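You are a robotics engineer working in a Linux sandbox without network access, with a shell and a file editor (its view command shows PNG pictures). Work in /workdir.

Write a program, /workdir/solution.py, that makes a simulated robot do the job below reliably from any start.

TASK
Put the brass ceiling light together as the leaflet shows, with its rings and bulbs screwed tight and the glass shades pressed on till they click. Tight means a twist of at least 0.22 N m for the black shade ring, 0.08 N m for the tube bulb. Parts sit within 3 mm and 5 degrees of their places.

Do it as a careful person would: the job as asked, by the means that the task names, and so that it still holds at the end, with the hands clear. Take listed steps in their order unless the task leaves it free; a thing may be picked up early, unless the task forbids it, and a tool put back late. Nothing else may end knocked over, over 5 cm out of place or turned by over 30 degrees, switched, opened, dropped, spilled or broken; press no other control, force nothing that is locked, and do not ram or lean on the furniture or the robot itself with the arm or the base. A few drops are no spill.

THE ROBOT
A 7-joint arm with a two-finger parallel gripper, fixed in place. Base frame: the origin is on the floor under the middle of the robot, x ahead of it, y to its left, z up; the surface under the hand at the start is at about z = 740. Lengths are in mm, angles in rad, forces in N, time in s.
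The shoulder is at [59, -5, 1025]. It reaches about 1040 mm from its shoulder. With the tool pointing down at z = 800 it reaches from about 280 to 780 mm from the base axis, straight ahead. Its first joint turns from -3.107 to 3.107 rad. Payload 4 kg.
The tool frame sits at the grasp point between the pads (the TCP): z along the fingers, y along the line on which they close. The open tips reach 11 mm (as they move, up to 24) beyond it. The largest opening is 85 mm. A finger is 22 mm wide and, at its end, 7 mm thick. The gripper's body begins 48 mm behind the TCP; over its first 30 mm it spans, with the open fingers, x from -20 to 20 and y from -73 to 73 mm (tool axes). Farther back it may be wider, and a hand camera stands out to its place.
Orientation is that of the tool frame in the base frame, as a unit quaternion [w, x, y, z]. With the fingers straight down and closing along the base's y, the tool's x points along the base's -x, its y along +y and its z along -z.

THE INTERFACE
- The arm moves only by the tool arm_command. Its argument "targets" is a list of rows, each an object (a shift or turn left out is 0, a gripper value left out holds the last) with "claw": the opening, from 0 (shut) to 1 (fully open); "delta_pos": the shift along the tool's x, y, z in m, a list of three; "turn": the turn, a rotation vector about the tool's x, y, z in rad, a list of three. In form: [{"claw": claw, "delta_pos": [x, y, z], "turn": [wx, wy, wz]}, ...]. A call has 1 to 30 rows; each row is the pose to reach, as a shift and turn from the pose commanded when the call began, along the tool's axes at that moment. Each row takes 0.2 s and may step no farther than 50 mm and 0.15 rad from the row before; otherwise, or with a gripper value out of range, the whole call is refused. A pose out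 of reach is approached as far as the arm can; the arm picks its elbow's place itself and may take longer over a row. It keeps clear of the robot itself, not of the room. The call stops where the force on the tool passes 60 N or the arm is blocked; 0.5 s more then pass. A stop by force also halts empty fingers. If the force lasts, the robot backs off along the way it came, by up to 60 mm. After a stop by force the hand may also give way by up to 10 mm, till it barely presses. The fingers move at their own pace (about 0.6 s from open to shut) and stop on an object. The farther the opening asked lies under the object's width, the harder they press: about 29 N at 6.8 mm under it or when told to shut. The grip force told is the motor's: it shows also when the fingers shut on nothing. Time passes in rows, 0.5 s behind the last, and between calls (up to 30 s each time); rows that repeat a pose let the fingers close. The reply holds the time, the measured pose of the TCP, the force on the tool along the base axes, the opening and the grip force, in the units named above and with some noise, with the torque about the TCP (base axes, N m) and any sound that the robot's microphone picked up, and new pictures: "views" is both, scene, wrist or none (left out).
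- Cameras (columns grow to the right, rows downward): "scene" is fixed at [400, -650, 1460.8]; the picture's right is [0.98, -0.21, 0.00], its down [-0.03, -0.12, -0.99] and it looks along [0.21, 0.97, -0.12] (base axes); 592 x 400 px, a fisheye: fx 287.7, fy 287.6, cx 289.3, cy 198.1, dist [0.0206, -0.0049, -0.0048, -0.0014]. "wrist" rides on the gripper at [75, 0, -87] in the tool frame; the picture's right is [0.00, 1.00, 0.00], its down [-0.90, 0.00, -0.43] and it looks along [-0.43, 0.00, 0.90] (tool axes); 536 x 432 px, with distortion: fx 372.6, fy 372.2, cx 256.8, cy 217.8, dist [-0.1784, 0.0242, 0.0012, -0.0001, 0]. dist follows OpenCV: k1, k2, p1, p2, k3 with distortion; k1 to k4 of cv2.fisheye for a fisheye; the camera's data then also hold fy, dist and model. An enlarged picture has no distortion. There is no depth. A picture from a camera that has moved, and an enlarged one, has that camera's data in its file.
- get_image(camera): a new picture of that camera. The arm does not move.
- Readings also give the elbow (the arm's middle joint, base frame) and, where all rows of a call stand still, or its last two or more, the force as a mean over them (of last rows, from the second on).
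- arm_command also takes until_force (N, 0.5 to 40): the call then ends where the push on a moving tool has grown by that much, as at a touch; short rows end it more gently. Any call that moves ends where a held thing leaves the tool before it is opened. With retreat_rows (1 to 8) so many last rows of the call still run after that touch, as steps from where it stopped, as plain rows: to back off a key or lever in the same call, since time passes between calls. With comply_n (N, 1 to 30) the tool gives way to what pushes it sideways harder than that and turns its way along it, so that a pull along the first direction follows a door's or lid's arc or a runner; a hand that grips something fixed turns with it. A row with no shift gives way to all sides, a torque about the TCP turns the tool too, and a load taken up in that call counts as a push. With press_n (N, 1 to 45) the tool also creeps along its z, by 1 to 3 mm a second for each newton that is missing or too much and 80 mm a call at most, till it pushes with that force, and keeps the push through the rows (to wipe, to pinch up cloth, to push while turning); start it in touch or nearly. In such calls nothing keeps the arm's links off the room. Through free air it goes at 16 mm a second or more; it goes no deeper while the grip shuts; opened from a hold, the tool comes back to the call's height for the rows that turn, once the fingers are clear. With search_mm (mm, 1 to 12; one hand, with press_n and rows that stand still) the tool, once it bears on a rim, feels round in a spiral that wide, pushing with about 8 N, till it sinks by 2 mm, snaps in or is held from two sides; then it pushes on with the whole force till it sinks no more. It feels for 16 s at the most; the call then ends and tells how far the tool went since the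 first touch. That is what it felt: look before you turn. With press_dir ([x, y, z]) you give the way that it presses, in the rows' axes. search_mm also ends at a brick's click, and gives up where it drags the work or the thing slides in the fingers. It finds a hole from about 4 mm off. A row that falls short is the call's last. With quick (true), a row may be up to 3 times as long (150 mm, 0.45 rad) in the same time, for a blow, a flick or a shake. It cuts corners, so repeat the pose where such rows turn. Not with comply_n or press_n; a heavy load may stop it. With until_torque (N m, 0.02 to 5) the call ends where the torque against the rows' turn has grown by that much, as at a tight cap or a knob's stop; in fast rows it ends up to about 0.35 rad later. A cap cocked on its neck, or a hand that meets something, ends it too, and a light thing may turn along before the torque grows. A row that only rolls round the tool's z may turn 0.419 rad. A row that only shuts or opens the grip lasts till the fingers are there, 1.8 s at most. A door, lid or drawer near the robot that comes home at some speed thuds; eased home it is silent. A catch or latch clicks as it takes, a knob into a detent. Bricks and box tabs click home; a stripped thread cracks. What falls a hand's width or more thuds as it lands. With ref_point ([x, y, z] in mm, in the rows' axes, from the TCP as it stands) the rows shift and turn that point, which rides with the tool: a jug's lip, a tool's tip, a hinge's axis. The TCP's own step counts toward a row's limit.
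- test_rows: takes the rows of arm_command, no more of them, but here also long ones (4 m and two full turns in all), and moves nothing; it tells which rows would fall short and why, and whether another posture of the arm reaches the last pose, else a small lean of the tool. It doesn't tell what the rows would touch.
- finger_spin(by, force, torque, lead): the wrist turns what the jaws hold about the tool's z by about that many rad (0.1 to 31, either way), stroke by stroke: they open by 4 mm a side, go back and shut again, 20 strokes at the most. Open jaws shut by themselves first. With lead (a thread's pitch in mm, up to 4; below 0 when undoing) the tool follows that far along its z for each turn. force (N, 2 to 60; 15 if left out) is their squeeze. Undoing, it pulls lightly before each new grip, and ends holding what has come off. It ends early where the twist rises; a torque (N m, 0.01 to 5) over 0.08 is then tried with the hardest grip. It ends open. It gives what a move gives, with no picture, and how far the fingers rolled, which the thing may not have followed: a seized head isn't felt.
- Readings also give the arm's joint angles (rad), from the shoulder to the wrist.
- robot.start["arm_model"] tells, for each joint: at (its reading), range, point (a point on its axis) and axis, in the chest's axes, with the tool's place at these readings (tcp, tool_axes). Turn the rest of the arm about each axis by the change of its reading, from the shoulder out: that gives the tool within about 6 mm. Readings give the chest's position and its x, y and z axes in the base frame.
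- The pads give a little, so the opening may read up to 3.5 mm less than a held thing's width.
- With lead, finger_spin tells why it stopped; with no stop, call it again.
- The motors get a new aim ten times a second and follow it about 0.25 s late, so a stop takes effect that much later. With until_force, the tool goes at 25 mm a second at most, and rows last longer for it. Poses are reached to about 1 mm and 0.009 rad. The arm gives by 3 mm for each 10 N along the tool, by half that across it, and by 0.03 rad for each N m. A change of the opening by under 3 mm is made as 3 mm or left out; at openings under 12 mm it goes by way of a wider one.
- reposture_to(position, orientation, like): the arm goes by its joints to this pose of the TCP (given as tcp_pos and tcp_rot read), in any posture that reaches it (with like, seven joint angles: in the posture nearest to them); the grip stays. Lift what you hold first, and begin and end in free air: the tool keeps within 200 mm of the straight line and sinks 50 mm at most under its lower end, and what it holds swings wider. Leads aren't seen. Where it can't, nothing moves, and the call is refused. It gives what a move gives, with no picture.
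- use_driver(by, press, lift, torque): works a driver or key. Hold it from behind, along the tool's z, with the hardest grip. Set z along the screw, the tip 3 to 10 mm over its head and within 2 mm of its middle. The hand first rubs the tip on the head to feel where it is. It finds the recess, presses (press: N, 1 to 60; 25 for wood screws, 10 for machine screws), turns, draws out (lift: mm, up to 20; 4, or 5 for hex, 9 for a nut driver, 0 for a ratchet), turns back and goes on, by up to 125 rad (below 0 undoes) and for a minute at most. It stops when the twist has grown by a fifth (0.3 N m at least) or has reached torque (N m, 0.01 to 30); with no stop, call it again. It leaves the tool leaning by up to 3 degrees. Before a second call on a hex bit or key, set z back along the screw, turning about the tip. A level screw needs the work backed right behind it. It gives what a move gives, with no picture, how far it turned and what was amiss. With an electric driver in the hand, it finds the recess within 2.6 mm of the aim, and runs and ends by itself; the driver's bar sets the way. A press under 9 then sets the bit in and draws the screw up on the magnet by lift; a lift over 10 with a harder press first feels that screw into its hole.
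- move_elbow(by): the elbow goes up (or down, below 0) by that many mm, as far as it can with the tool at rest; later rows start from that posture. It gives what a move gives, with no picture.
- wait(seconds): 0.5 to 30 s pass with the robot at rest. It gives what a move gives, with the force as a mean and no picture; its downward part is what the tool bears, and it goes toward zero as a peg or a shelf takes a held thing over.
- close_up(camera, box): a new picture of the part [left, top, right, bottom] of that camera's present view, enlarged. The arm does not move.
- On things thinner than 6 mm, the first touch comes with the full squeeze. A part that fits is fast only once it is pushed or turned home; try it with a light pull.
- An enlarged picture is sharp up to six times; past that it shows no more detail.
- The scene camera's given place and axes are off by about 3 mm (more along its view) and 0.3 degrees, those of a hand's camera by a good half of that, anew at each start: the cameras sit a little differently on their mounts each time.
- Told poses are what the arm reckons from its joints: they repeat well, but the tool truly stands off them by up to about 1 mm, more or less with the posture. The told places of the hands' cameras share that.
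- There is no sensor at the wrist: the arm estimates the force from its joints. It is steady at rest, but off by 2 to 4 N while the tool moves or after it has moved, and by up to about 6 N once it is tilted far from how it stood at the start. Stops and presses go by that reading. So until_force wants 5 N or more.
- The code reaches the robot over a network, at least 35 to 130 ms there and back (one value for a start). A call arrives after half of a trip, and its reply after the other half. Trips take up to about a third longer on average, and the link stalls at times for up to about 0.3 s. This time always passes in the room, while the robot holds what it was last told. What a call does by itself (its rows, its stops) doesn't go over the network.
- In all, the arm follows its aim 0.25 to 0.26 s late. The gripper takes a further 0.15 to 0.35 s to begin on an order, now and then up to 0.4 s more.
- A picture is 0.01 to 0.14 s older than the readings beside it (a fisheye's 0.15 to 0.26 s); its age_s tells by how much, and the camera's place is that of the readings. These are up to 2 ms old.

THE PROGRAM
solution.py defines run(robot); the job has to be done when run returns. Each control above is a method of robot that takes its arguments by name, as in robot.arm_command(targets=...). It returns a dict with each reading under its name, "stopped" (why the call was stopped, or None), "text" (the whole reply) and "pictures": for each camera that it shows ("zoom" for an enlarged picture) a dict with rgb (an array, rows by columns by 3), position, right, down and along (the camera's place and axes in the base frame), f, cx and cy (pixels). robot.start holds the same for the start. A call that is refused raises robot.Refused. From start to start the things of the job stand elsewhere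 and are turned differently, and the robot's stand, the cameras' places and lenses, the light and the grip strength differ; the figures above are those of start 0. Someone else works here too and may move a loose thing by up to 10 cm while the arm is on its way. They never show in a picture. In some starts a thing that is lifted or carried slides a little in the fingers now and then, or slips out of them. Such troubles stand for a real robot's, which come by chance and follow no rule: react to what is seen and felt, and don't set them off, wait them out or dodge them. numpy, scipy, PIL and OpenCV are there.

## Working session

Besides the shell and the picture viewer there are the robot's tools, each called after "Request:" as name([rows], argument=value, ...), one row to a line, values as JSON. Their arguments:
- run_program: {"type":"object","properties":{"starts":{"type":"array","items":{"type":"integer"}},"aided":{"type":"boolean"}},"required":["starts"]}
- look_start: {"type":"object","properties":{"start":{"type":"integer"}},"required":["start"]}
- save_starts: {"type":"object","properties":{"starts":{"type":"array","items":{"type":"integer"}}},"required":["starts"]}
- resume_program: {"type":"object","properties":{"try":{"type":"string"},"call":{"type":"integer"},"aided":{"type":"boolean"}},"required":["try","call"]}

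Start 0 reads:
t: 0.0
tcp_pos: [430.4, 161.4, 1008.1]
tcp_rot: [0.0, 0.0, 1.0, 0.0]
contact_force: [0.0, 0.0, 0.0]
moment: [0.0, 0.0, 0.0]
grip_width: 85.0
grasp_force: 0.1
joint angles: [-0.127, 0.353, -0.731, 1.655, 0.246, 1.23, 2.485]
elbow: [199.0, -24.9, 1420.9]
chest position: [0.1, 0.1, 1024.7]
chest axes: [[1.0, 0.0, 0.0], [0.0, 1.0, 0.0], [0.0, 0.0, 1.0]]
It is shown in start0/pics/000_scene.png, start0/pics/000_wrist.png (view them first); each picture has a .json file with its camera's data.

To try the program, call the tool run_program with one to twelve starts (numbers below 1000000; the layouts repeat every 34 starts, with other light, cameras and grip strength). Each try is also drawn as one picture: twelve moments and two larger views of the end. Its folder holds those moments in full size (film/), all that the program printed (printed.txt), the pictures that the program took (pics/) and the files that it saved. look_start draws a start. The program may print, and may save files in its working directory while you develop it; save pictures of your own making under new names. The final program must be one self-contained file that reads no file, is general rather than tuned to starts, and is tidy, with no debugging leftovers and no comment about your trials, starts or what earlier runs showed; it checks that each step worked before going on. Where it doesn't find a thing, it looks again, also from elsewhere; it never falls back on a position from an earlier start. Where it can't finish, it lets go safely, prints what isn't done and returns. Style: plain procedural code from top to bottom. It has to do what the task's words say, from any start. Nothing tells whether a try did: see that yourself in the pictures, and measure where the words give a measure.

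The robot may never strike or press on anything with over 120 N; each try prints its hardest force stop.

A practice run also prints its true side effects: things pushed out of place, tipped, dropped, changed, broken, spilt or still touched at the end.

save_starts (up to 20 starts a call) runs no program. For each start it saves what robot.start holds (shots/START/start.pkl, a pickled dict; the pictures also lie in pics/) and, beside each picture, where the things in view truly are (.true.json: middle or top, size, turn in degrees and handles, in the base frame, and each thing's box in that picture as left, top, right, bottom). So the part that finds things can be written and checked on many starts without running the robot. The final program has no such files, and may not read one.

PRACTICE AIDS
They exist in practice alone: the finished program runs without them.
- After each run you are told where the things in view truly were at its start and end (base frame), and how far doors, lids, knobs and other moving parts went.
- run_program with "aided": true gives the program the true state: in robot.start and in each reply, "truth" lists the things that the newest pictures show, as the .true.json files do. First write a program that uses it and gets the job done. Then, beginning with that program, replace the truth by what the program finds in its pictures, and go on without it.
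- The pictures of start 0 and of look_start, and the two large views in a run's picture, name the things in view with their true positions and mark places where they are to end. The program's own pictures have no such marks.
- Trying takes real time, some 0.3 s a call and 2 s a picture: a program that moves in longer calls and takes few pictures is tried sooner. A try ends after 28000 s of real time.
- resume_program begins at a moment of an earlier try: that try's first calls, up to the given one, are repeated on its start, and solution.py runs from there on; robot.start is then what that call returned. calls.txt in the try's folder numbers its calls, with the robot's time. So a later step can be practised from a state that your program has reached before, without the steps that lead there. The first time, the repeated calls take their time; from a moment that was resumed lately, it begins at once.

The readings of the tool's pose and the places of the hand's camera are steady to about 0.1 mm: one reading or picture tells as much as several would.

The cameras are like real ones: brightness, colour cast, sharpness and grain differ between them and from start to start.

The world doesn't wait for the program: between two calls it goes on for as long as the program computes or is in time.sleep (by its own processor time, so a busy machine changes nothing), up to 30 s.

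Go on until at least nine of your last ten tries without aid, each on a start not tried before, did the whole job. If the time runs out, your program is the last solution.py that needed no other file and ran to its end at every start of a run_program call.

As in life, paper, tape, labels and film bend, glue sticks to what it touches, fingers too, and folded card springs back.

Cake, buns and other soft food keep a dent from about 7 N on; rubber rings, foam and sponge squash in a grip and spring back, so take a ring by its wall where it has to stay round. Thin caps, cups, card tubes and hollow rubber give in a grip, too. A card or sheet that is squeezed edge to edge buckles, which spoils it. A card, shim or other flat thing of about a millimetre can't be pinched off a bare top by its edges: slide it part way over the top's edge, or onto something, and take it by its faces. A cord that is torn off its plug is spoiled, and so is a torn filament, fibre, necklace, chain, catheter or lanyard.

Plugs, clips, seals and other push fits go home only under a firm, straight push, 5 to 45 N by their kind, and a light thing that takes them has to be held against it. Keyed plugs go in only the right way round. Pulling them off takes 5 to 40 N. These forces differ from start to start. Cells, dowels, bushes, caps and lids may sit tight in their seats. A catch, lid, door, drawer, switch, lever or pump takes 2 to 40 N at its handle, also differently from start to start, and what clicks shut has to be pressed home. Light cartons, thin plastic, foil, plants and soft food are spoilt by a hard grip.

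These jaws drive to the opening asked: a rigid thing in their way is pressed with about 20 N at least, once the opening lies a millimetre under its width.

```bash
cd /workdir; ls -laR . | head -50; cat start0/pics/*.json; nproc; free -g; python3 -V; python3 -c "import cv2, numpy, scipy; print(cv2.__version__, numpy.__version__, scipy.__version__)"
```

```text
.:
total 16
drwxr-xr-x  4 agent agent 4096 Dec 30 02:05 .
drwxr-xr-x 22 root  root  4096 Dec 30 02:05 ..
drwxr-xr-x  2 agent agent 4096 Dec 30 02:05 pics
drwxr-xr-x  3 agent agent 4096 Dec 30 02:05 start0

./pics:
total 8
drwxr-xr-x 2 agent agent 4096 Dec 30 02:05 .
drwxr-xr-x 4 agent agent 4096 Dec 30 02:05 ..

./start0:
total 12
drwxr-xr-x 3 agent agent 4096 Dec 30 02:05 .
drwxr-xr-x 4 agent agent 4096 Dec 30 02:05 ..
drwxr-xr-x 2 agent agent 4096 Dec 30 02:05 pics

./start0/pics:
total 684
drwxr-xr-x 2 agent agent   4096 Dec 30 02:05 .
drwxr-xr-x 3 agent agent   4096 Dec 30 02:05 ..
-rw-r--r-- 1 agent agent    275 Jan  1  1970 000_scene.json
-rw-r--r-- 1 agent agent 361403 Jan  1  1970 000_scene.png
-rw-r--r-- 1 agent agent    269 Jan  1  1970 000_wrist.json
-rw-r--r-- 1 agent agent 316816 Jan  1  1970 000_wrist.png
{"position": [400.0, -650.0, 1460.8], "right": [0.9766, -0.2149, 0.0], "down": [-0.0259, -0.1178, -0.9927], "along": [0.2133, 0.9695, -0.1206], "f": 287.7, "cx": 289.3, "cy": 198.1, "fy": 287.6, "dist": [0.0206, -0.0049, -0.0048, -0.0014], "model": "fisheye", "age_s": 0.185}{"position": [354.4, 161.6, 1094.9], "right": [-0.0, 1.0, 0.0014], "down": [0.9027, -0.0006, 0.4305], "along": [0.4305, 0.0012, -0.9027], "f": 372.6, "cx": 256.8, "cy": 217.8, "fy": 372.2, "dist": [-0.1784, 0.0242, 0.0012, -0.0001, 0], "model": "radial", "age_s": 0.04}2
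               total        used        free      shared  buff/cache   available
Mem:               3           0           3           0           0           3
Swap:              0           0           0
Python 3.13.15
4.12.0 2.3.5 1.16.1
```

View /workdir/start0/pics/000_scene.png

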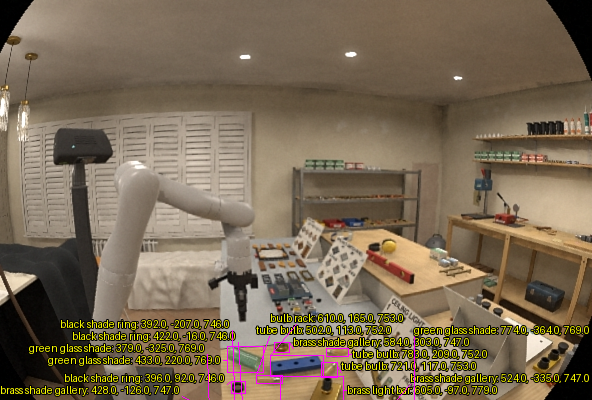

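View /workdir/start0/pics/000_wrist.png

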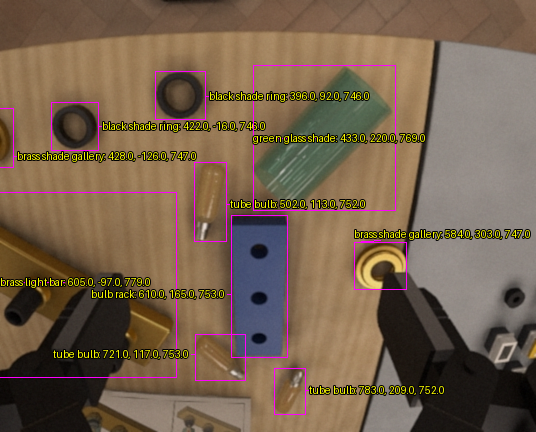

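Request:
save_starts(starts=[0,1,2,3,4,5,6,7,8,9,10,11,12,13,14,15,16,17,18,19])

```text
shots/0: start.pkl, pics/000_scene.true.json, pics/000_wrist.true.json
shots/1: start.pkl, pics/000_scene.true.json, pics/000_wrist.true.json
shots/2: start.pkl, pics/000_scene.true.json, pics/000_wrist.true.json
shots/3: start.pkl, pics/000_scene.true.json, pics/000_wrist.true.json
shots/4: start.pkl, pics/000_scene.true.json, pics/000_wrist.true.json
shots/5: start.pkl, pics/000_scene.true.json, pics/000_wrist.true.json
shots/6: start.pkl, pics/000_scene.true.json, pics/000_wrist.true.json
shots/7: start.pkl, pics/000_scene.true.json, pics/000_wrist.true.json
shots/8: start.pkl, pics/000_scene.true.json, pics/000_wrist.true.json
shots/9: start.pkl, pics/000_scene.true.json, pics/000_wrist.true.json
shots/10: start.pkl, pics/000_scene.true.json, pics/000_wrist.true.json
shots/11: start.pkl, pics/000_scene.true.json, pics/000_wrist.true.json
shots/12: start.pkl, pics/000_scene.true.json, pics/000_wrist.true.json
shots/13: start.pkl, pics/000_scene.true.json, pics/000_wrist.true.json
shots/14: start.pkl, pics/000_scene.true.json, pics/000_wrist.true.json
shots/15: start.pkl, pics/000_scene.true.json, pics/000_wrist.true.json
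shots/16: start.pkl, pics/000_scene.true.json, pics/000_wrist.true.json
shots/17: start.pkl, pics/000_scene.true.json, pics/000_wrist.true.json
shots/18: start.pkl, pics/000_scene.true.json, pics/000_wrist.true.json
shots/19: start.pkl, pics/000_scene.true.json, pics/000_wrist.true.json
```

Request:
look_start(start=1)

```text
t: 0.0
tcp_pos: [281.8, 364.3, 995.3]
tcp_rot: [0.001, 0.0, 1.0, 0.001]
contact_force: [0.0, 0.0, 0.0]
moment: [0.0, 0.0, 0.0]
grip_width: 85.1
grasp_force: 0.1
joint angles: [0.993, 0.326, -0.037, 1.63, 0.014, 1.183, 2.108]
elbow: [137.9, 109.9, 1423.0]
chest position: [0.1, 0.0, 1024.9]
chest axes: [[1.0, 0.0, 0.0], [0.0, 1.0, 0.0], [0.0, 0.0, 1.0]]
pictures: runs/002_start1/pics/000_scene.png, runs/002_start1/pics/000_wrist.png
```

```bash
cd /workdir; cat shots/0/pics/000_scene.true.json; echo; cat shots/0/pics/000_wrist.true.json; echo; ls -R shots/0; python3 -c "
import pickle
d=pickle.load(open('shots/0/start.pkl','rb'))
for k,v in d.items():
    if k=='pictures':
        for c,p in v.items():
            print(c,{a:(b if a!='rgb' else b.shape) for a,b in p.items()})
    else: print(k,repr(v))
"
```

```text
{"time_s": 0.0, "things": [{"name": "brass light bar", "centre": [605.0, -97.0, 779.0], "size": [330.0, 80.0, 78.0], "yaw": 57.0, "tilt": 0, "foot_top_z": [740.0, 818.0], "box": [280, 376, 343, 466]}, {"name": "brass shade gallery", "centre": [524.0, -335.0, 747.0], "size": [58.0, 58.0, 15.0], "yaw": -99.0, "tilt": 0, "foot_top_z": [740.0, 755.0], "box": [297, 481, 325, 502]}, {"name": "brass shade gallery", "centre": [428.0, -126.0, 747.0], "size": [58.0, 58.0, 15.0], "yaw": 96.0, "tilt": 0, "foot_top_z": [740.0, 755.0], "box": [244, 427, 267, 446]}, {"name": "brass shade gallery", "centre": [584.0, 303.0, 747.0], "size": [58.0, 58.0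, 15.0], "yaw": 107.0, "tilt": 0, "foot_top_z": [740.0, 755.0], "box": [274, 342, 289, 352]}, {"name": "black shade ring", "centre": [422.0, -16.0, 746.0], "size": [42.0, 42.0, 13.0], "yaw": -119.0, "tilt": 0, "foot_top_z": [740.0, 753.0], "box": [242, 403, 257, 416]}, {"name": "tube bulb", "centre": [502.0, 113.0, 752.0], "size": [25.0, 25.0, 85.0], "yaw": -13.0, "tilt": 90, "foot_top_z": [740.0, 765.0], "box": [256, 375, 282, 383]}, {"name": "green glass shade", "centre": [433.0, 220.0, 769.0], "size": [58.0, 58.0, 120.0], "yaw": -131.0, "tilt": 90, "foot_top_z": [740.0, 798.0], "box": [227, 346, 263, 372]}, {"name": "black shade ring", "centre": [396.0, 92.0, 746.0], "size": [42.0, 42.0, 13.0], "yaw": -129.0, "tilt": 0, "foot_top_z": [740.0, 753.0], "box": [231, 381, 245, 393]}, {"name": "tube bulb", "centre": [721.0, 117.0, 753.0], "size": [25.0, 25.0, 85.0], "yaw": -52.0, "tilt": 90, "foot_top_z": [737.0, 768.0], "box": [321, 362, 337, 377]}, {"name": "green glass shade", "centre": [379.0, -325.0, 769.0], "size": [58.0, 58.0, 120.0], "yaw": -39.0, "tilt": 90, "foot_top_z": [740.0, 798.0], "box": [211, 471, 277, 514]}, {"name": "black shade ring", "centre": [392.0, -207.0, 746.0], "size": [42.0, 42.0, 13.0], "yaw": -127.0, "tilt": 0, "foot_top_z": [740.0, 753.0], "box": [236, 452, 255, 469]}, {"name": "tube bulb", "centre": [783.0, 209.0, 752.0], "size": [25.0, 25.0, 85.0], "yaw": 164.0, "tilt": 90, "foot_top_z": [740.0, 765.0], "box": [326, 348, 348, 356]}, {"name": "green glass shade", "centre": [774.0, -364.0, 769.0], "size": [58.0, 58.0, 120.0], "yaw": -45.0, "tilt": 90, "foot_top_z": [740.0, 798.0], "box": [390, 437, 439, 494]}, {"name": "bulb rack", "centre": [610.0, 165.0, 753.0], "size": [56.0, 180.0, 27.0], "yaw": -90.0, "tilt": 0, "foot_top_z": [740.0, 767.0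], "box": [270, 355, 323, 376]}]}
{"time_s": 0.0, "things": [{"name": "brass light bar", "centre": [605.0, -97.0, 779.0], "size": [330.0, 80.0, 78.0], "yaw": 57.0, "tilt": 0, "foot_top_z": [740.0, 818.0], "box": [-47, 192, 176, 377]}, {"name": "brass shade gallery", "centre": [524.0, -335.0, 747.0], "size": [58.0, 58.0, 15.0], "yaw": -99.0, "tilt": 0, "foot_top_z": [740.0, 755.0]}, {"name": "brass shade gallery", "centre": [428.0, -126.0, 747.0], "size": [58.0, 58.0, 15.0], "yaw": 96.0, "tilt": 0, "foot_top_z": [740.0, 755.0], "box": [-41, 108, 13, 167]}, {"name": "brass shade gallery", "centre": [584.0, 303.0, 747.0], "size": [58.0, 58.0, 15.0], "yaw": 107.0, "tilt": 0, "foot_top_z": [740.0, 755.0], "box": [354, 242, 406, 289]}, {"name": "black shade ring", "centre": [422.0, -16.0, 746.0], "size": [42.0, 42.0, 13.0], "yaw": -119.0, "tilt": 0, "foot_top_z": [740.0, 753.0], "box": [51, 102, 98, 150]}, {"name": "tube bulb", "centre": [502.0, 113.0, 752.0], "size": [25.0, 25.0, 85.0], "yaw": -13.0, "tilt": 90, "foot_top_z": [740.0, 765.0], "box": [194, 162, 226, 241]}, {"name": "green glass shade", "centre": [433.0, 220.0, 769.0], "size": [58.0, 58.0, 120.0], "yaw": -131.0, "tilt": 90, "foot_top_z": [740.0, 798.0], "box": [253, 65, 395, 210]}, {"name": "black shade ring", "centre": [396.0, 92.0, 746.0], "size": [42.0, 42.0, 13.0], "yaw": -129.0, "tilt": 0, "foot_top_z": [740.0, 753.0], "box": [155, 71, 205, 119]}, {"name": "tube bulb", "centre": [721.0, 117.0, 753.0], "size": [25.0, 25.0, 85.0], "yaw": -52.0, "tilt": 90, "foot_top_z": [737.0, 768.0], "box": [195, 334, 245, 380]}, {"name": "green glass shade", "centre": [379.0, -325.0, 769.0], "size": [58.0, 58.0, 120.0], "yaw": -39.0, "tilt": 90, "foot_top_z": [740.0, 798.0]}, {"name": "black shade ring", "centre": [392.0,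 -207.0, 746.0], "size": [42.0, 42.0, 13.0], "yaw": -127.0, "tilt": 0, "foot_top_z": [740.0, 753.0]}, {"name": "tube bulb", "centre": [783.0, 209.0, 752.0], "size": [25.0, 25.0, 85.0], "yaw": 164.0, "tilt": 90, "foot_top_z": [740.0, 765.0], "box": [274, 368, 305, 414]}, {"name": "green glass shade", "centre": [774.0, -364.0, 769.0], "size": [58.0, 58.0, 120.0], "yaw": -45.0, "tilt": 90, "foot_top_z": [740.0, 798.0]}, {"name": "bulb rack", "centre": [610.0, 165.0, 753.0], "size": [56.0, 180.0, 27.0], "yaw": -90.0, "tilt": 0, "foot_top_z": [740.0, 767.0], "box": [231, 215, 287, 357]}]}
shots/0:
pics
start.pkl

shots/0/pics:
000_scene.json
000_scene.png
000_scene.true.json
000_wrist.json
000_wrist.png
000_wrist.true.json
stopped None
text 't: 0.0\ntcp_pos: [430.4, 161.4, 1008.1]\ntcp_rot: [0.0, 0.0, 1.0, 0.0]\ncontact_force: [0.0, 0.0, 0.0]\nmoment: [0.0, 0.0, 0.0]\ngrip_width: 85.0\ngrasp_force: 0.1\njoint angles: [-0.127, 0.353, -0.731, 1.655, 0.246, 1.23, 2.485]\nelbow: [199.0, -24.9, 1420.9]\nchest position: [0.1, 0.1, 1024.7]\nchest axes: [[1.0, 0.0, 0.0], [0.0, 1.0, 0.0], [0.0, 0.0, 1.0]]'
t 0.0
tcp_pos [430.4, 161.4, 1008.1]
tcp_rot [0.0, 0.0, 1.0, 0.0]
contact_force [0.0, 0.0, 0.0]
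moment [0.0, 0.0, 0.0]
grip_width 85.0
grasp_force 0.1
joint angles [-0.127, 0.353, -0.731, 1.655, 0.246, 1.23, 2.485]
elbow [199.0, -24.9, 1420.9]
chest position [0.1, 0.1, 1024.7]
chest axes [[1.0, 0.0, 0.0], [0.0, 1.0, 0.0], [0.0, 0.0, 1.0]]
scene {'position': array([ 400. , -650. , 1460.8]), 'right': array([ 0.9766, -0.2149,  0.    ]), 'down': array([-0.0259, -0.1178, -0.9927]), 'along': array([ 0.2133,  0.9695, -0.1206]), 'f': 287.7, 'cx': 289.3, 'cy': 198.1, 'fy': 287.6, 'dist': array([ 0.0206, -0.0049, -0.0048, -0.0014]), 'model': 'fisheye', 'age_s': 0.185, 'rgb': (400, 592, 3)}
wrist {'position': array([ 354.4,  161.6, 1094.9]), 'right': array([-0.    ,  1.    ,  0.0014]), 'down': array([ 9.027e-01, -6.000e-04,  4.305e-01]), 'along': array([ 0.4305,  0.0012, -0.9027]), 'f': 372.6, 'cx': 256.8, 'cy': 217.8, 'fy': 372.2, 'dist': array([-1.784e-01,  2.420e-02,  1.200e-03, -1.000e-04,  0.000e+00]), 'model': 'radial', 'age_s': 0.04, 'rgb': (432, 536, 3)}
arm_model {'at': [-0.12758, 0.35256, -0.73129, 1.6537, 0.24696, 1.23011, 2.48483], 'range': [[-3.05433, 3.05433], [-2.19911, 2.19911], [-3.05433, 3.05433], [0.03491, 2.53073], [-3.05433, 3.05433], [-2.04204, 2.04204], [-3.05433, 3.05433]], 'point': [[60.0, 0.0, -128.4], [59.3, -5.3, 0.0], [130.5, -20.9, 197.4], [199.2, -24.9, 396.4], [351.5, 100.2, 328.2], [430.5, 161.3, 292.9], [430.4, 161.5, 125.4]], 'axis': [[0.0, 0.0, 1.0], [0.1272, 0.9919, 0.0], [-0.3425, 0.0439, -0.9385], [-0.527, 0.818, 0.2306], [-0.7468, -0.5752, 0.3339], [-0.6102, 0.7922, 0.0002], [-0.0001, -0.0003, 1.0]], 'slides': [False, False, False, False, False, False, False], 'tcp': [430.4, 161.5, -16.6], 'tool_axes': [[-1.0, 0.0004, -0.0001], [0.0004, 1.0, 0.0003], [0.0001, 0.0003, -1.0]]}
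```

View /workdir/runs/002_start1/pics/000_scene.png

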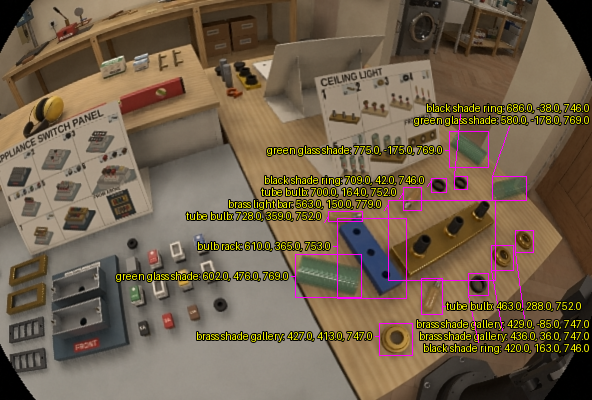

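View /workdir/runs/002_start1/pics/000_wrist.png

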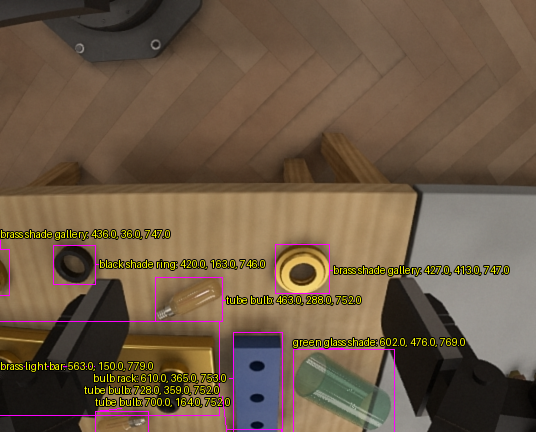

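Request:
save_starts(starts=[20,21,22,23,24,25,26,27,28,29,30,31,32,33,34,35,68,69])

```text
shots/20: start.pkl, pics/000_scene.true.json, pics/000_wrist.true.json
shots/21: start.pkl, pics/000_scene.true.json, pics/000_wrist.true.json
shots/22: start.pkl, pics/000_scene.true.json, pics/000_wrist.true.json
shots/23: start.pkl, pics/000_scene.true.json, pics/000_wrist.true.json
shots/24: start.pkl, pics/000_scene.true.json, pics/000_wrist.true.json
shots/25: start.pkl, pics/000_scene.true.json, pics/000_wrist.true.json
shots/26: start.pkl, pics/000_scene.true.json, pics/000_wrist.true.json
shots/27: start.pkl, pics/000_scene.true.json, pics/000_wrist.true.json
shots/28: start.pkl, pics/000_scene.true.json, pics/000_wrist.true.json
shots/29: start.pkl, pics/000_scene.true.json, pics/000_wrist.true.json
shots/30: start.pkl, pics/000_scene.true.json, pics/000_wrist.true.json
shots/31: start.pkl, pics/000_scene.true.json, pics/000_wrist.true.json
shots/32: start.pkl, pics/000_scene.true.json, pics/000_wrist.true.json
shots/33: start.pkl, pics/000_scene.true.json, pics/000_wrist.true.json
shots/34: start.pkl, pics/000_scene.true.json, pics/000_wrist.true.json
shots/35: start.pkl, pics/000_scene.true.json, pics/000_wrist.true.json
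shots/68: start.pkl, pics/000_scene.true.json, pics/000_wrist.true.json
shots/69: start.pkl, pics/000_scene.true.json, pics/000_wrist.true.json
```

```bash
cd /workdir; mkdir -p tmp; cat > tmp/mont.py <<'E'
import pickle, numpy as np, cv2,sys
ss=list(range(20))
for name,cam in (('scene','scene'),('wrist','wrist')):
    ims=[]
    for s in ss:
        d=pickle.load(open(f'shots/{s}/start.pkl','rb'))
        im=d['pictures'][cam]['rgb'][:,:,::-1].copy()
        im=cv2.resize(im,(400,290),interpolation=cv2.INTER_AREA)
        cv2.putText(im,str(s),(5,25),0,0.8,(0,255,255),2)
        ims.append(im)
    cv2.imwrite(f'tmp/m_{name}.png',np.vstack([np.hstack(ims[i:i+4]) for i in range(0,20,4)]))
E
python3 tmp/mont.py
```

```text
(no output)
```

View /workdir/tmp/m_scene.png

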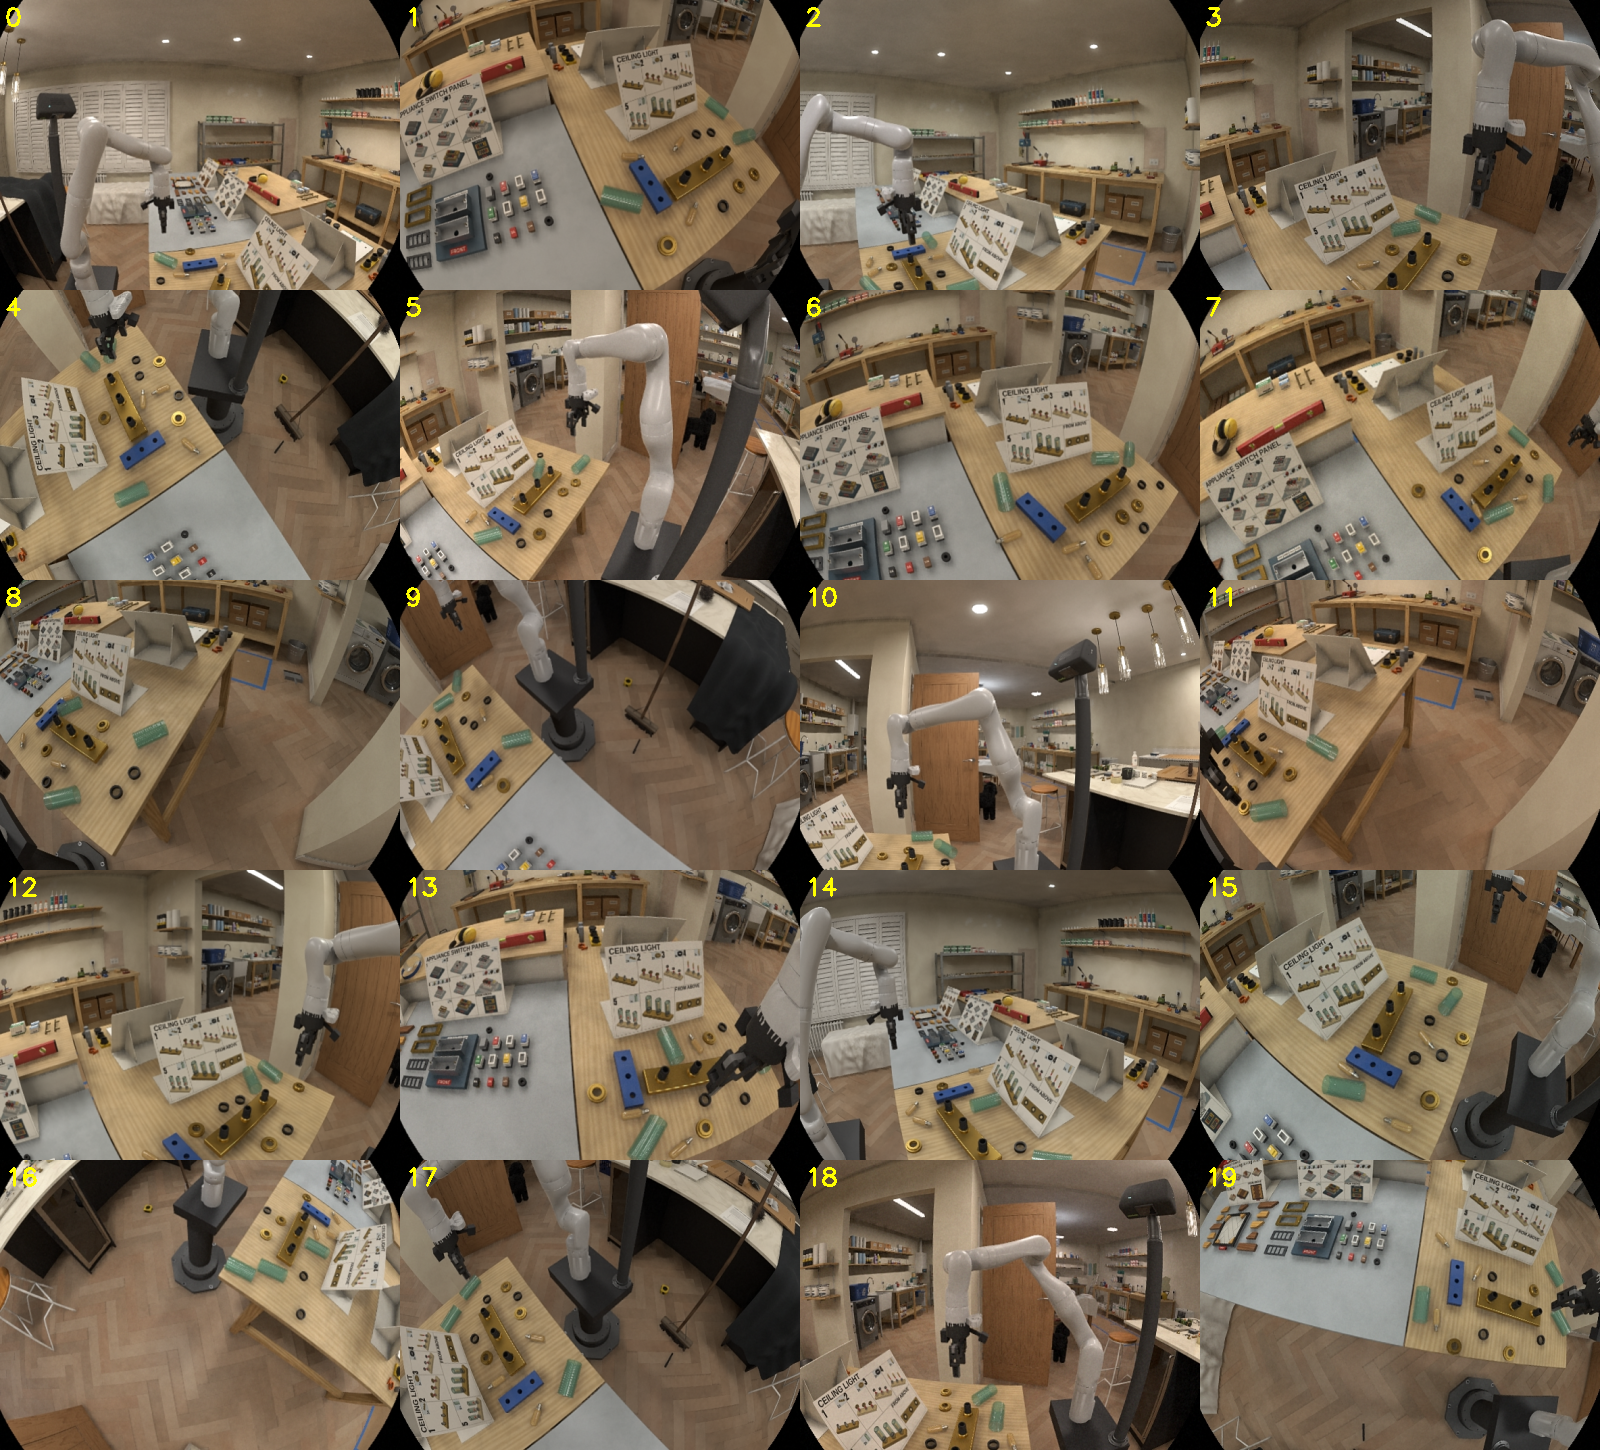

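View /workdir/tmp/m_wrist.png

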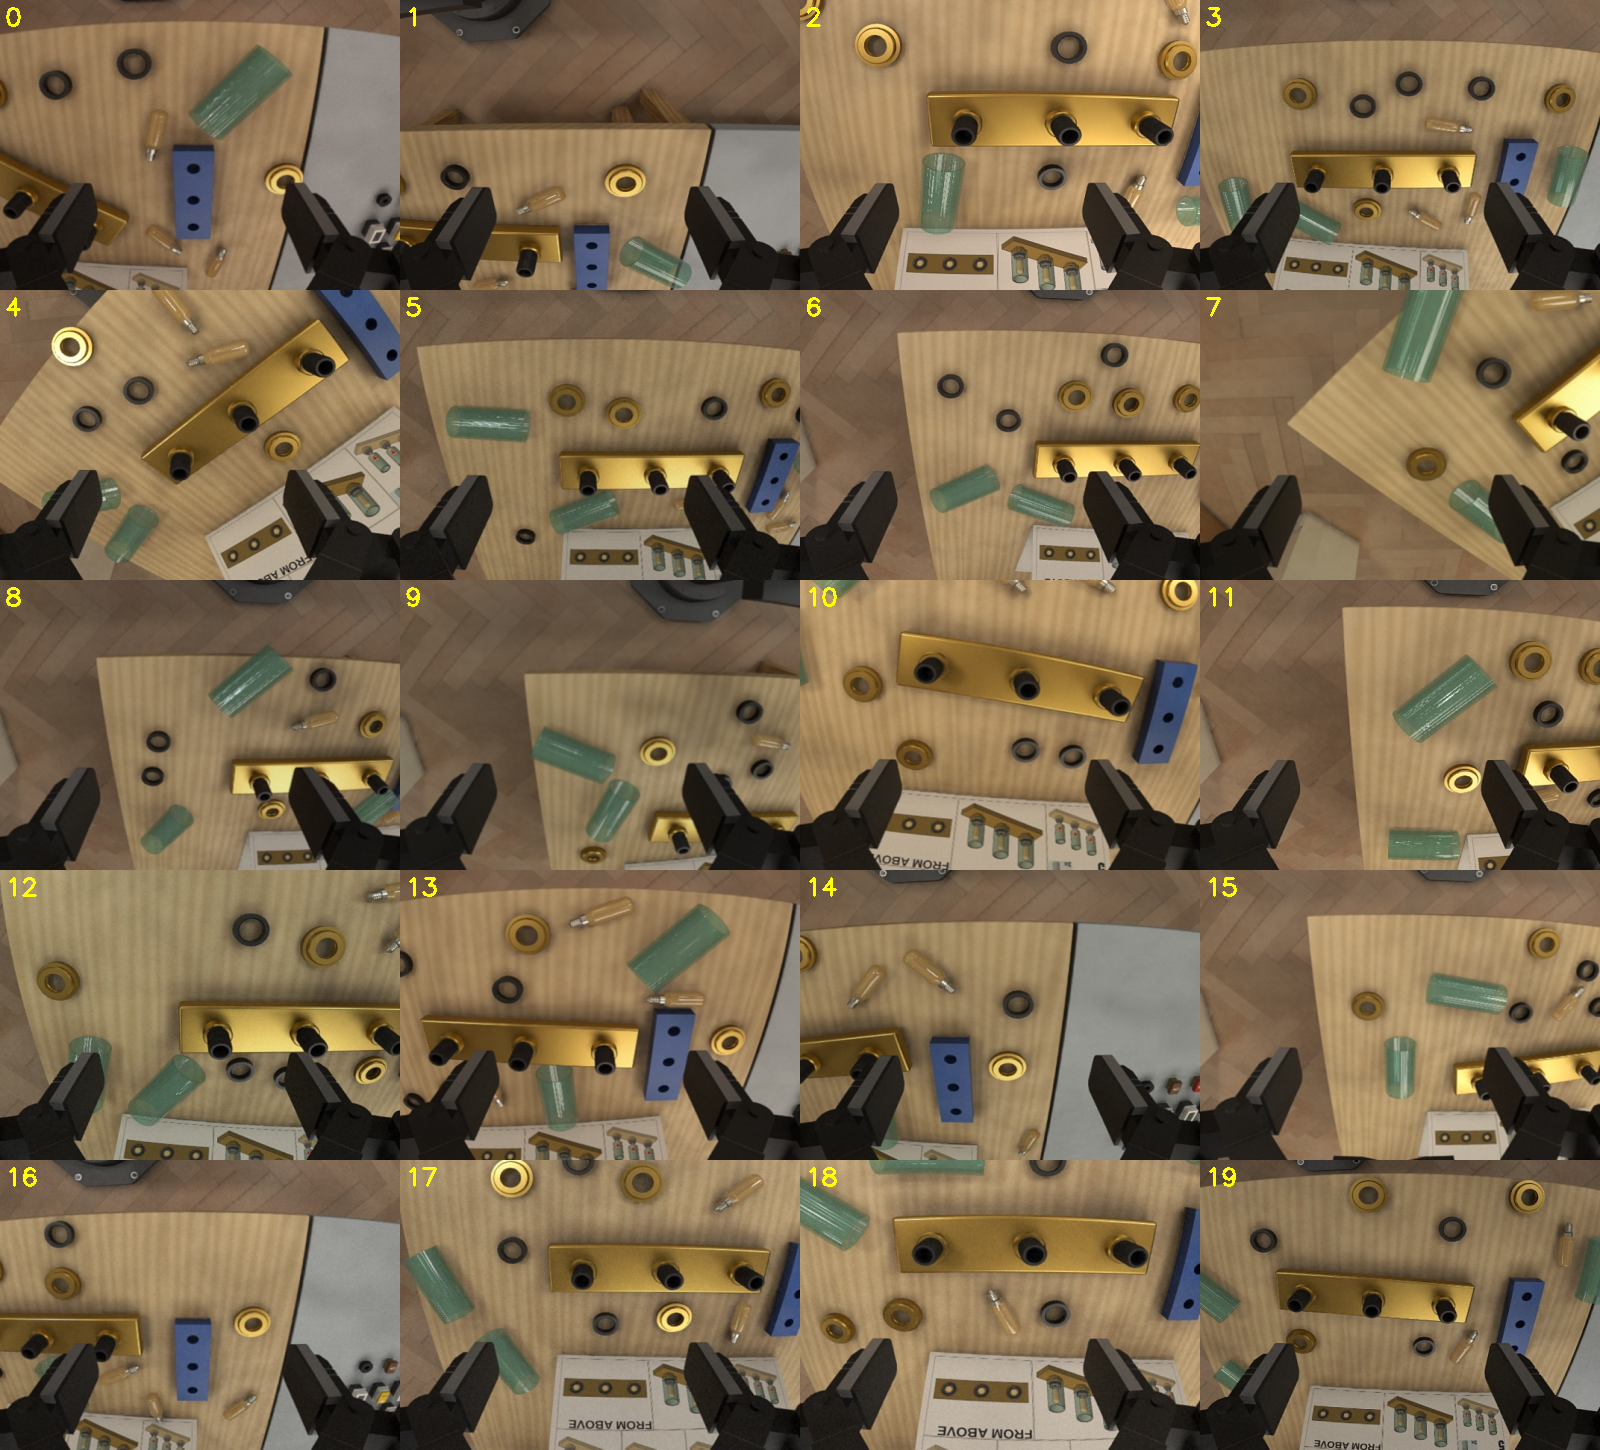

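```bash
cd /workdir; cat > tmp/lay.py <<'E'
import pickle, json, numpy as np
for s in list(range(36))+[68,69]:
    d=pickle.load(open(f'shots/{s}/start.pkl','rb'))
    T={}
    for c in ('scene','wrist'):
        for t in json.load(open(f'shots/{s}/pics/000_{c}.true.json'))['things']:
            T[(t['name'],tuple(t['centre']))]=t
    by={}
    for t in T.values(): by.setdefault(t['name'],[]).append(t)
    print(s,'tcp',d['tcp_pos'],'sh',d['arm_model']['point'][1],d['chest position'], 'wf',d['pictures']['wrist']['f'],d['pictures']['wrist']['rgb'].shape[:2])
    for n in ('brass light bar','bulb rack'):
        for t in by.get(n,[]): print('   ',n,t['centre'],t['size'],t['yaw'],t['foot_top_z'],end='')
    print()
    print('    ',{n:(len(v),set(tuple(t['size'])+(t['tilt'],) for t in v)) for n,v in by.items() if n not in('brass light bar','bulb rack')})
E
python3 tmp/lay.py | cut -c1-330 | head -42
```

```text
0 tcp [430.4, 161.4, 1008.1] sh [59.3, -5.3, 0.0] [0.1, 0.1, 1024.7] wf 372.6 (432, 536)
    brass light bar [605.0, -97.0, 779.0] [330.0, 80.0, 78.0] 57.0 [740.0, 818.0]    bulb rack [610.0, 165.0, 753.0] [56.0, 180.0, 27.0] -90.0 [740.0, 767.0]
     {'brass shade gallery': (3, {(58.0, 58.0, 15.0, 0)}), 'black shade ring': (3, {(42.0, 42.0, 13.0, 0)}), 'tube bulb': (3, {(25.0, 25.0, 85.0, 90)}), 'green glass shade': (3, {(58.0, 58.0, 120.0, 90)})}
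1 tcp [281.8, 364.3, 995.3] sh [64.5, -2.9, 0.0] [0.1, 0.0, 1024.9] wf 372.6 (432, 536)
    brass light bar [563.0, 150.0, 779.0] [330.0, 80.0, 78.0] -90.0 [740.0, 818.0]    bulb rack [610.0, 365.0, 753.0] [56.0, 180.0, 27.0] -90.0 [740.0, 767.0]
     {'brass shade gallery': (3, {(58.0, 58.0, 15.0, 0)}), 'black shade ring': (3, {(42.0, 42.0, 13.0, 0)}), 'tube bulb': (3, {(25.0, 25.0, 85.0, 90)}), 'green glass shade': (3, {(58.0, 58.0, 120.0, 90)})}
2 tcp [543.4, -16.2, 1002.8] sh [62.2, -4.9, 0.0] [0.1, -0.0, 1024.9] wf 372.6 (432, 536)
    brass light bar [585.0, 70.0, 779.0] [330.0, 80.0, 78.0] -90.0 [740.0, 818.0]    bulb rack [610.0, 315.0, 753.0] [56.0, 180.0, 27.0] -90.0 [740.0, 767.0]
     {'brass shade gallery': (3, {(58.0, 58.0, 15.0, 0)}), 'black shade ring': (3, {(42.0, 42.0, 13.0, 0)}), 'tube bulb': (3, {(25.0, 25.0, 85.0, 90)}), 'green glass shade': (3, {(58.0, 58.0, 120.0, 90)}), 'ceiling light leaflet': (1, {(420.0, 193.0, 265.0, 0)})}
3 tcp [451.7, 86.4, 1096.7] sh [57.1, -4.5, 0.0] [0.0, -0.1, 1024.7] wf 372.6 (432, 536)
    brass light bar [635.0, 70.0, 779.0] [330.0, 80.0, 78.0] -90.0 [740.0, 818.0]
     {'brass shade gallery': (3, {(58.0, 58.0, 15.0, 0)}), 'black shade ring': (3, {(42.0, 42.0, 13.0, 0)}), 'tube bulb': (3, {(25.0, 25.0, 85.0, 90)}), 'green glass shade': (3, {(58.0, 58.0, 120.0, 90)})}
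4 tcp [366.5, 277.7, 1032.5] sh [63.1, -4.4, 0.0] [-0.1, -0.0, 1024.9] wf 372.6 (432, 536)
    brass light bar [419.0, 345.0, 779.0] [330.0, 80.0, 78.0] -47.0 [740.0, 818.0]    bulb rack [279.0, 513.0, 753.0] [56.0, 180.0, 27.0] -45.0 [740.0, 767.0]
     {'brass shade gallery': (3, {(58.0, 58.0, 15.0, 0)}), 'black shade ring': (3, {(42.0, 42.0, 13.0, 0)}), 'tube bulb': (3, {(25.0, 25.0, 85.0, 90)}), 'green glass shade': (3, {(58.0, 58.0, 120.0, 90)}), 'ceiling light leaflet': (1, {(420.0, 193.0, 265.0, 0)})}
5 tcp [436.7, -142.0, 1083.0] sh [59.8, -5.4, 0.0] [0.2, 0.3, 1024.7] wf 372.6 (432, 536)
    brass light bar [635.0, -30.0, 779.0] [330.0, 80.0, 78.0] -90.0 [740.0, 818.0]
     {'brass shade gallery': (3, {(58.0, 58.0, 15.0, 0)}), 'black shade ring': (3, {(42.0, 42.0, 13.0, 0)}), 'tube bulb': (3, {(25.0, 25.0, 85.0, 90)}), 'green glass shade': (3, {(58.0, 58.0, 120.0, 90)})}
6 tcp [399.9, -272.7, 1097.4] sh [58.2, -5.1, 0.0] [0.2, 0.0, 1024.9] wf 372.6 (432, 536)
    brass light bar [585.0, -30.0, 779.0] [330.0, 80.0, 78.0] -90.0 [740.0, 818.0]
     {'brass shade gallery': (3, {(58.0, 58.0, 15.0, 0)}), 'black shade ring': (3, {(42.0, 42.0, 13.0, 0)}), 'tube bulb': (3, {(25.0, 25.0, 85.0, 90)}), 'green glass shade': (3, {(58.0, 58.0, 120.0, 90)})}
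7 tcp [541.0, -49.9, 998.6] sh [61.7, -5.1, 0.0] [-0.2, 0.1, 1024.8] wf 372.6 (432, 536)
    brass light bar [506.0, 251.0, 779.0] [330.0, 80.0, 78.0] -45.0 [740.0, 818.0]
     {'brass shade gallery': (3, {(58.0, 58.0, 15.0, 0)}), 'black shade ring': (3, {(42.0, 42.0, 13.0, 0)}), 'tube bulb': (3, {(25.0, 25.0, 85.0, 90)}), 'green glass shade': (3, {(58.0, 58.0, 120.0, 90)})}
8 tcp [343.3, -267.2, 1089.1] sh [56.8, -4.3, 0.0] [-0.0, 0.0, 1025.0] wf 372.6 (432, 536)
    brass light bar [585.0, -30.0, 779.0] [330.0, 80.0, 78.0] -90.0 [740.0, 818.0]
     {'brass shade gallery': (3, {(58.0, 58.0, 15.0, 0)}), 'black shade ring': (3, {(42.0, 42.0, 13.0, 0)}), 'tube bulb': (3, {(25.0, 25.0, 85.0, 90)}), 'green glass shade': (3, {(58.0, 58.0, 120.0, 90)})}
9 tcp [271.0, -371.7, 1045.4] sh [55.3, -2.6, 0.0] [-0.2, 0.2, 1024.7] wf 372.6 (432, 536)
    brass light bar [638.0, -90.0, 779.0] [330.0, 80.0, 78.0] -95.0 [740.0, 818.0]
     {'brass shade gallery': (3, {(58.0, 58.0, 15.0, 0)}), 'black shade ring': (3, {(42.0, 42.0, 13.0, 0)}), 'tube bulb': (3, {(25.0, 25.0, 85.0, 90)}), 'green glass shade': (3, {(58.0, 58.0, 120.0, 90)})}
10 tcp [535.5, -94.6, 1023.8] sh [61.2, -5.2, 0.0] [0.0, -0.0, 1024.8] wf 372.6 (432, 536)
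    brass light bar [553.0, -55.0, 779.0] [330.0, 80.0, 78.0] -101.0 [740.0, 818.0]    bulb rack [610.0, 165.0, 753.0] [56.0, 180.0, 27.0] -90.0 [740.0, 767.0]
     {'brass shade gallery': (3, {(58.0, 58.0, 15.0, 0)}), 'black shade ring': (3, {(42.0, 42.0, 13.0, 0)}), 'tube bulb': (3, {(25.0, 25.0, 85.0, 90)}), 'green glass shade': (3, {(58.0, 58.0, 120.0, 90)}), 'ceiling light leaflet': (1, {(420.0, 193.0, 265.0, 0)})}
11 tcp [372.4, -260.9, 1001.7] sh [57.3, -4.7, 0.0] [-0.1, 0.1, 1024.9] wf 372.6 (432, 536)
    brass light bar [529.0, 103.0, 779.0] [330.0, 80.0, 78.0] -88.0 [740.0, 818.0]
     {'brass shade gallery': (3, {(58.0, 58.0, 15.0, 0)}), 'black shade ring': (3, {(42.0, 42.0, 13.0, 0)}), 'tube bulb': (3, {(25.0, 25.0, 85.0, 90)}), 'green glass shade': (3, {(58.0, 58.0, 120.0, 90)})}
12 tcp [538.4, -76.2, 990.3] sh [61.5, -5.2, 0.0] [-0.0, 0.1, 1025.0] wf 372.6 (432, 536)
    brass light bar [635.0, 70.0, 779.0] [330.0, 80.0, 78.0] -90.0 [740.0, 818.0]
     {'brass shade gallery': (3, {(58.0, 58.0, 15.0, 0)}), 'black shade ring': (3, {(42.0, 42.0, 13.0, 0)}), 'tube bulb': (3, {(25.0, 25.0, 85.0, 90)}), 'green glass shade': (3, {(58.0, 58.0, 120.0, 90)}), 'ceiling light leaflet': (1, {(420.0, 193.0, 265.0, 0)})}
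13 tcp [484.7, 246.0, 1021.8] sh [61.3, -5.2, 0.0] [0.1, -0.1, 1024.7] wf 372.6 (432, 536)
    brass light bar [628.0, 150.0, 779.0] [330.0, 80.0, 78.0] 87.0 [740.0, 818.0]    bulb rack [660.0, 365.0, 753.0] [56.0, 180.0, 27.0] -90.0 [740.0, 767.0]
     {'brass shade gallery': (3, {(58.0, 58.0, 15.0, 0)}), 'black shade ring': (3, {(42.0, 42.0, 13.0, 0)}), 'tube bulb': (3, {(25.0, 25.0, 85.0, 90)}), 'green glass shade': (3, {(58.0, 58.0, 120.0, 90)})}Exception ignored on flushing sys.stdout:
BrokenPipeError: [Errno 32] Broken pipe
```

```bash
cd /workdir; cat > tmp/lay.py <<'E'
import pickle, json, numpy as np, cv2
def things(s):
    T={}
    for c in ('scene','wrist'):
        for t in json.load(open(f'shots/{s}/pics/000_{c}.true.json'))['things']:
            T[(t['name'],tuple(t['centre']))]=t
    return list(T.values())
if __name__=='__main__':
    ims=[]
    for s in list(range(36)):
        d=pickle.load(open(f'shots/{s}/start.pkl','rb'))
        im=np.full((250,330,3),255,np.uint8)
        def P(x,y): return (int(165-y/4.6),int(235-x/4.6))
        for r in (280,780): cv2.circle(im,P(0,0),int(r/4.6),(200,200,200),1)
        line=f'{s} '
        for t in things(s):
            c=np.array(t['centre'][:2]);a=np.radians(t['yaw']);u=np.array([np.cos(a),np.sin(a)]);v=np.array([-u[1],u[0]])
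            sz=t['size'];col={'brass light bar':(0,140,200),'bulb rack':(200,50,0),'brass shade gallery':(0,200,255),'black shade ring':(0,0,0),'tube bulb':(0,0,255),'green glass shade':(0,160,0)}.get(t['name'],(128,128,128))
            L,W=(sz[2],sz[0]) if t['tilt']>45 else sz[:2]
            if t['name'] in('brass shade gallery','black shade ring'): cv2.circle(im,P(*c),int(L/9.2),col,-1)
            else: cv2.polylines(im,[np.array([P(*(c+i*u*L/2+j*v*W/2)) for i,j in((1,1),(1,-1),(-1,-1),(-1,1))])],True,col,1)
            if t['name'] in('brass light bar','bulb rack','ceiling light leaflet'): line+=f" {t['name'][-5:]}{[int(x) for x in t['centre']]} {t['yaw']:.0f}"
            elif t['name'] not in ('brass shade gallery','black shade ring','tube bulb','green glass shade'): line+=' OTHER '+t['name']
            elif (t['tilt'],t['centre'][2]) not in ((0,747),(0,746),(90,752),(90,753),(90,769)): line+=f" ODD {t['name']} {t['tilt']} {t['centre'][2]}"
        cv2.circle(im,P(*d['tcp_pos'][:2]),3,(255,0,255),-1)
        cv2.putText(im,str(s),(5,20),0,0.6,(0,0,0),1); ims.append(im)
        rs=[np.hypot(*t['centre'][:2]) for t in things(s) if 'leaflet' not in t['name']]
        print(line,len(rs),'r',int(min(rs)),int(max(rs)),np.round(d['tcp_rot'],2))
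    cv2.imwrite('tmp/lay.png',np.vstack([np.hstack(ims[i:i+6]) for i in range(0,36,6)]))
E
python3 tmp/lay.py
```

```text
0  t bar[605, -97, 779] 57  rack[610, 165, 753] -90 14 r 406 855 [0. 0. 1. 0.]
1  t bar[563, 150, 779] -90  rack[610, 365, 753] -90 14 r 437 811 [0. 0. 1. 0.]
2  t bar[585, 70, 779] -90 aflet[899, 44, 873] -90  rack[610, 315, 753] -90 14 r 374 844 [ 0.  0.  1. -0.]
3  t bar[635, 70, 779] -90 13 r 478 782 [0. 0. 1. 0.]
4  t bar[419, 345, 779] -47  rack[279, 513, 753] -45 aflet[628, 518, 873] -45 14 r 328 728 [0. 0. 1. 0.]
5  t bar[635, -30, 779] -90 13 r 504 879 [0. 0. 1. 0.]
6  t bar[585, -30, 779] -90 13 r 383 817 [ 0.  0.  1. -0.]
7  t bar[506, 251, 779] -45 13 r 384 768 [ 0. -0.  1.  0.]
8  t bar[585, -30, 779] -90 13 r 381 796 [0. 0. 1. 0.]
9  t bar[638, -90, 779] -95 13 r 373 819 [0. 0. 1. 0.]
10  t bar[553, -55, 779] -101  rack[610, 165, 753] -90 aflet[884, -111, 873] -96 14 r 403 727 [ 0. -0.  1.  0.]
11  t bar[529, 103, 779] -88 13 r 361 784 [0. 0. 1. 0.]
12  t bar[635, 70, 779] -90 aflet[951, -2, 873] -98 13 r 460 820 [ 0. -0.  1.  0.]
13  t bar[628, 150, 779] 87  rack[660, 365, 753] -90 14 r 483 797 [0. 0. 1. 0.]
14  t bar[563, -18, 779] -82  rack[610, 215, 753] -90 OTHER cable grommet 15 r 374 859 [0. 0. 1. 0.]
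15  t bar[667, 54, 779] -84 13 r 382 744 [0. 0. 1. 0.]
16  t bar[500, 67, 779] -90 ODD tube bulb 91 753.0  rack[560, 315, 753] -90 14 r 341 797 [0. 0. 1. 0.]
17  t bar[523, 28, 779] -90 aflet[806, 71, 873] -92 13 r 372 736 [0. 0. 1. 0.]
18  t bar[535, 120, 779] -90 aflet[834, 183, 873] -94  rack[560, 365, 753] -90 14 r 380 740 [0. 0. 1. 0.]
19  t bar[505, 205, 779] -95  rack[560, 465, 753] -90 14 r 382 913 [0. 0. 1. 0.]
20  t bar[635, 120, 779] -90 13 r 464 844 [0. 0. 1. 0.]
21  t bar[585, -30, 779] -90  rack[610, 215, 753] -90 14 r 414 871 [0. 0. 1. 0.]
22  t bar[574, 16, 779] 95 13 r 420 874 [0. 0. 1. 0.]
23  t bar[516, 109, 779] -85 13 r 422 821 [0. 0. 1. 0.]
24  t bar[571, 9, 779] -92  rack[610, 265, 753] -90 14 r 398 741 [0. 0. 1. 0.]
25  t bar[587, -36, 779] 71 aflet[844, -106, 873] -87  rack[560, 215, 753] -90 14 r 322 821 [0. 0. 1. 0.]
26  t bar[509, -57, 779] -93  rack[560, 215, 753] -90 14 r 373 760 [0. 0. 1. 0.]
27  t bar[578, -54, 779] -85  rack[610, 165, 753] -90 14 r 417 863 [0. 0. 1. 0.]
28  t bar[514, 305, 779] -44  rack[350, 513, 753] -45 14 r 398 800 [0. 0. 1. 0.]
29  t bar[515, 44, 779] -89  rack[560, 315, 753] -90 14 r 318 663 [0. 0. 1. 0.]
30  t bar[588, -80, 779] 108 ODD green glass shade 0 800.0  rack[560, 165, 753] -90 14 r 330 781 [-0.  0.  1.  0.]
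31  t bar[365, 568, 779] -177 13 r 411 898 [ 0. -0.  1.  0.]
32  t bar[635, 120, 779] -90  rack[660, 365, 753] -90 14 r 468 843 [0. 0. 1. 0.]
33  t bar[535, 320, 779] -90 aflet[807, 402, 873] -91  rack[560, 565, 753] -90 14 r 415 922 [0. 0. 1. 0.]
34  t bar[605, -97, 779] 57 13 r 406 855 [ 0.  0.  1. -0.]
35  t bar[563, 150, 779] -90 13 r 437 811 [ 0. -0.  1.  0.]
```

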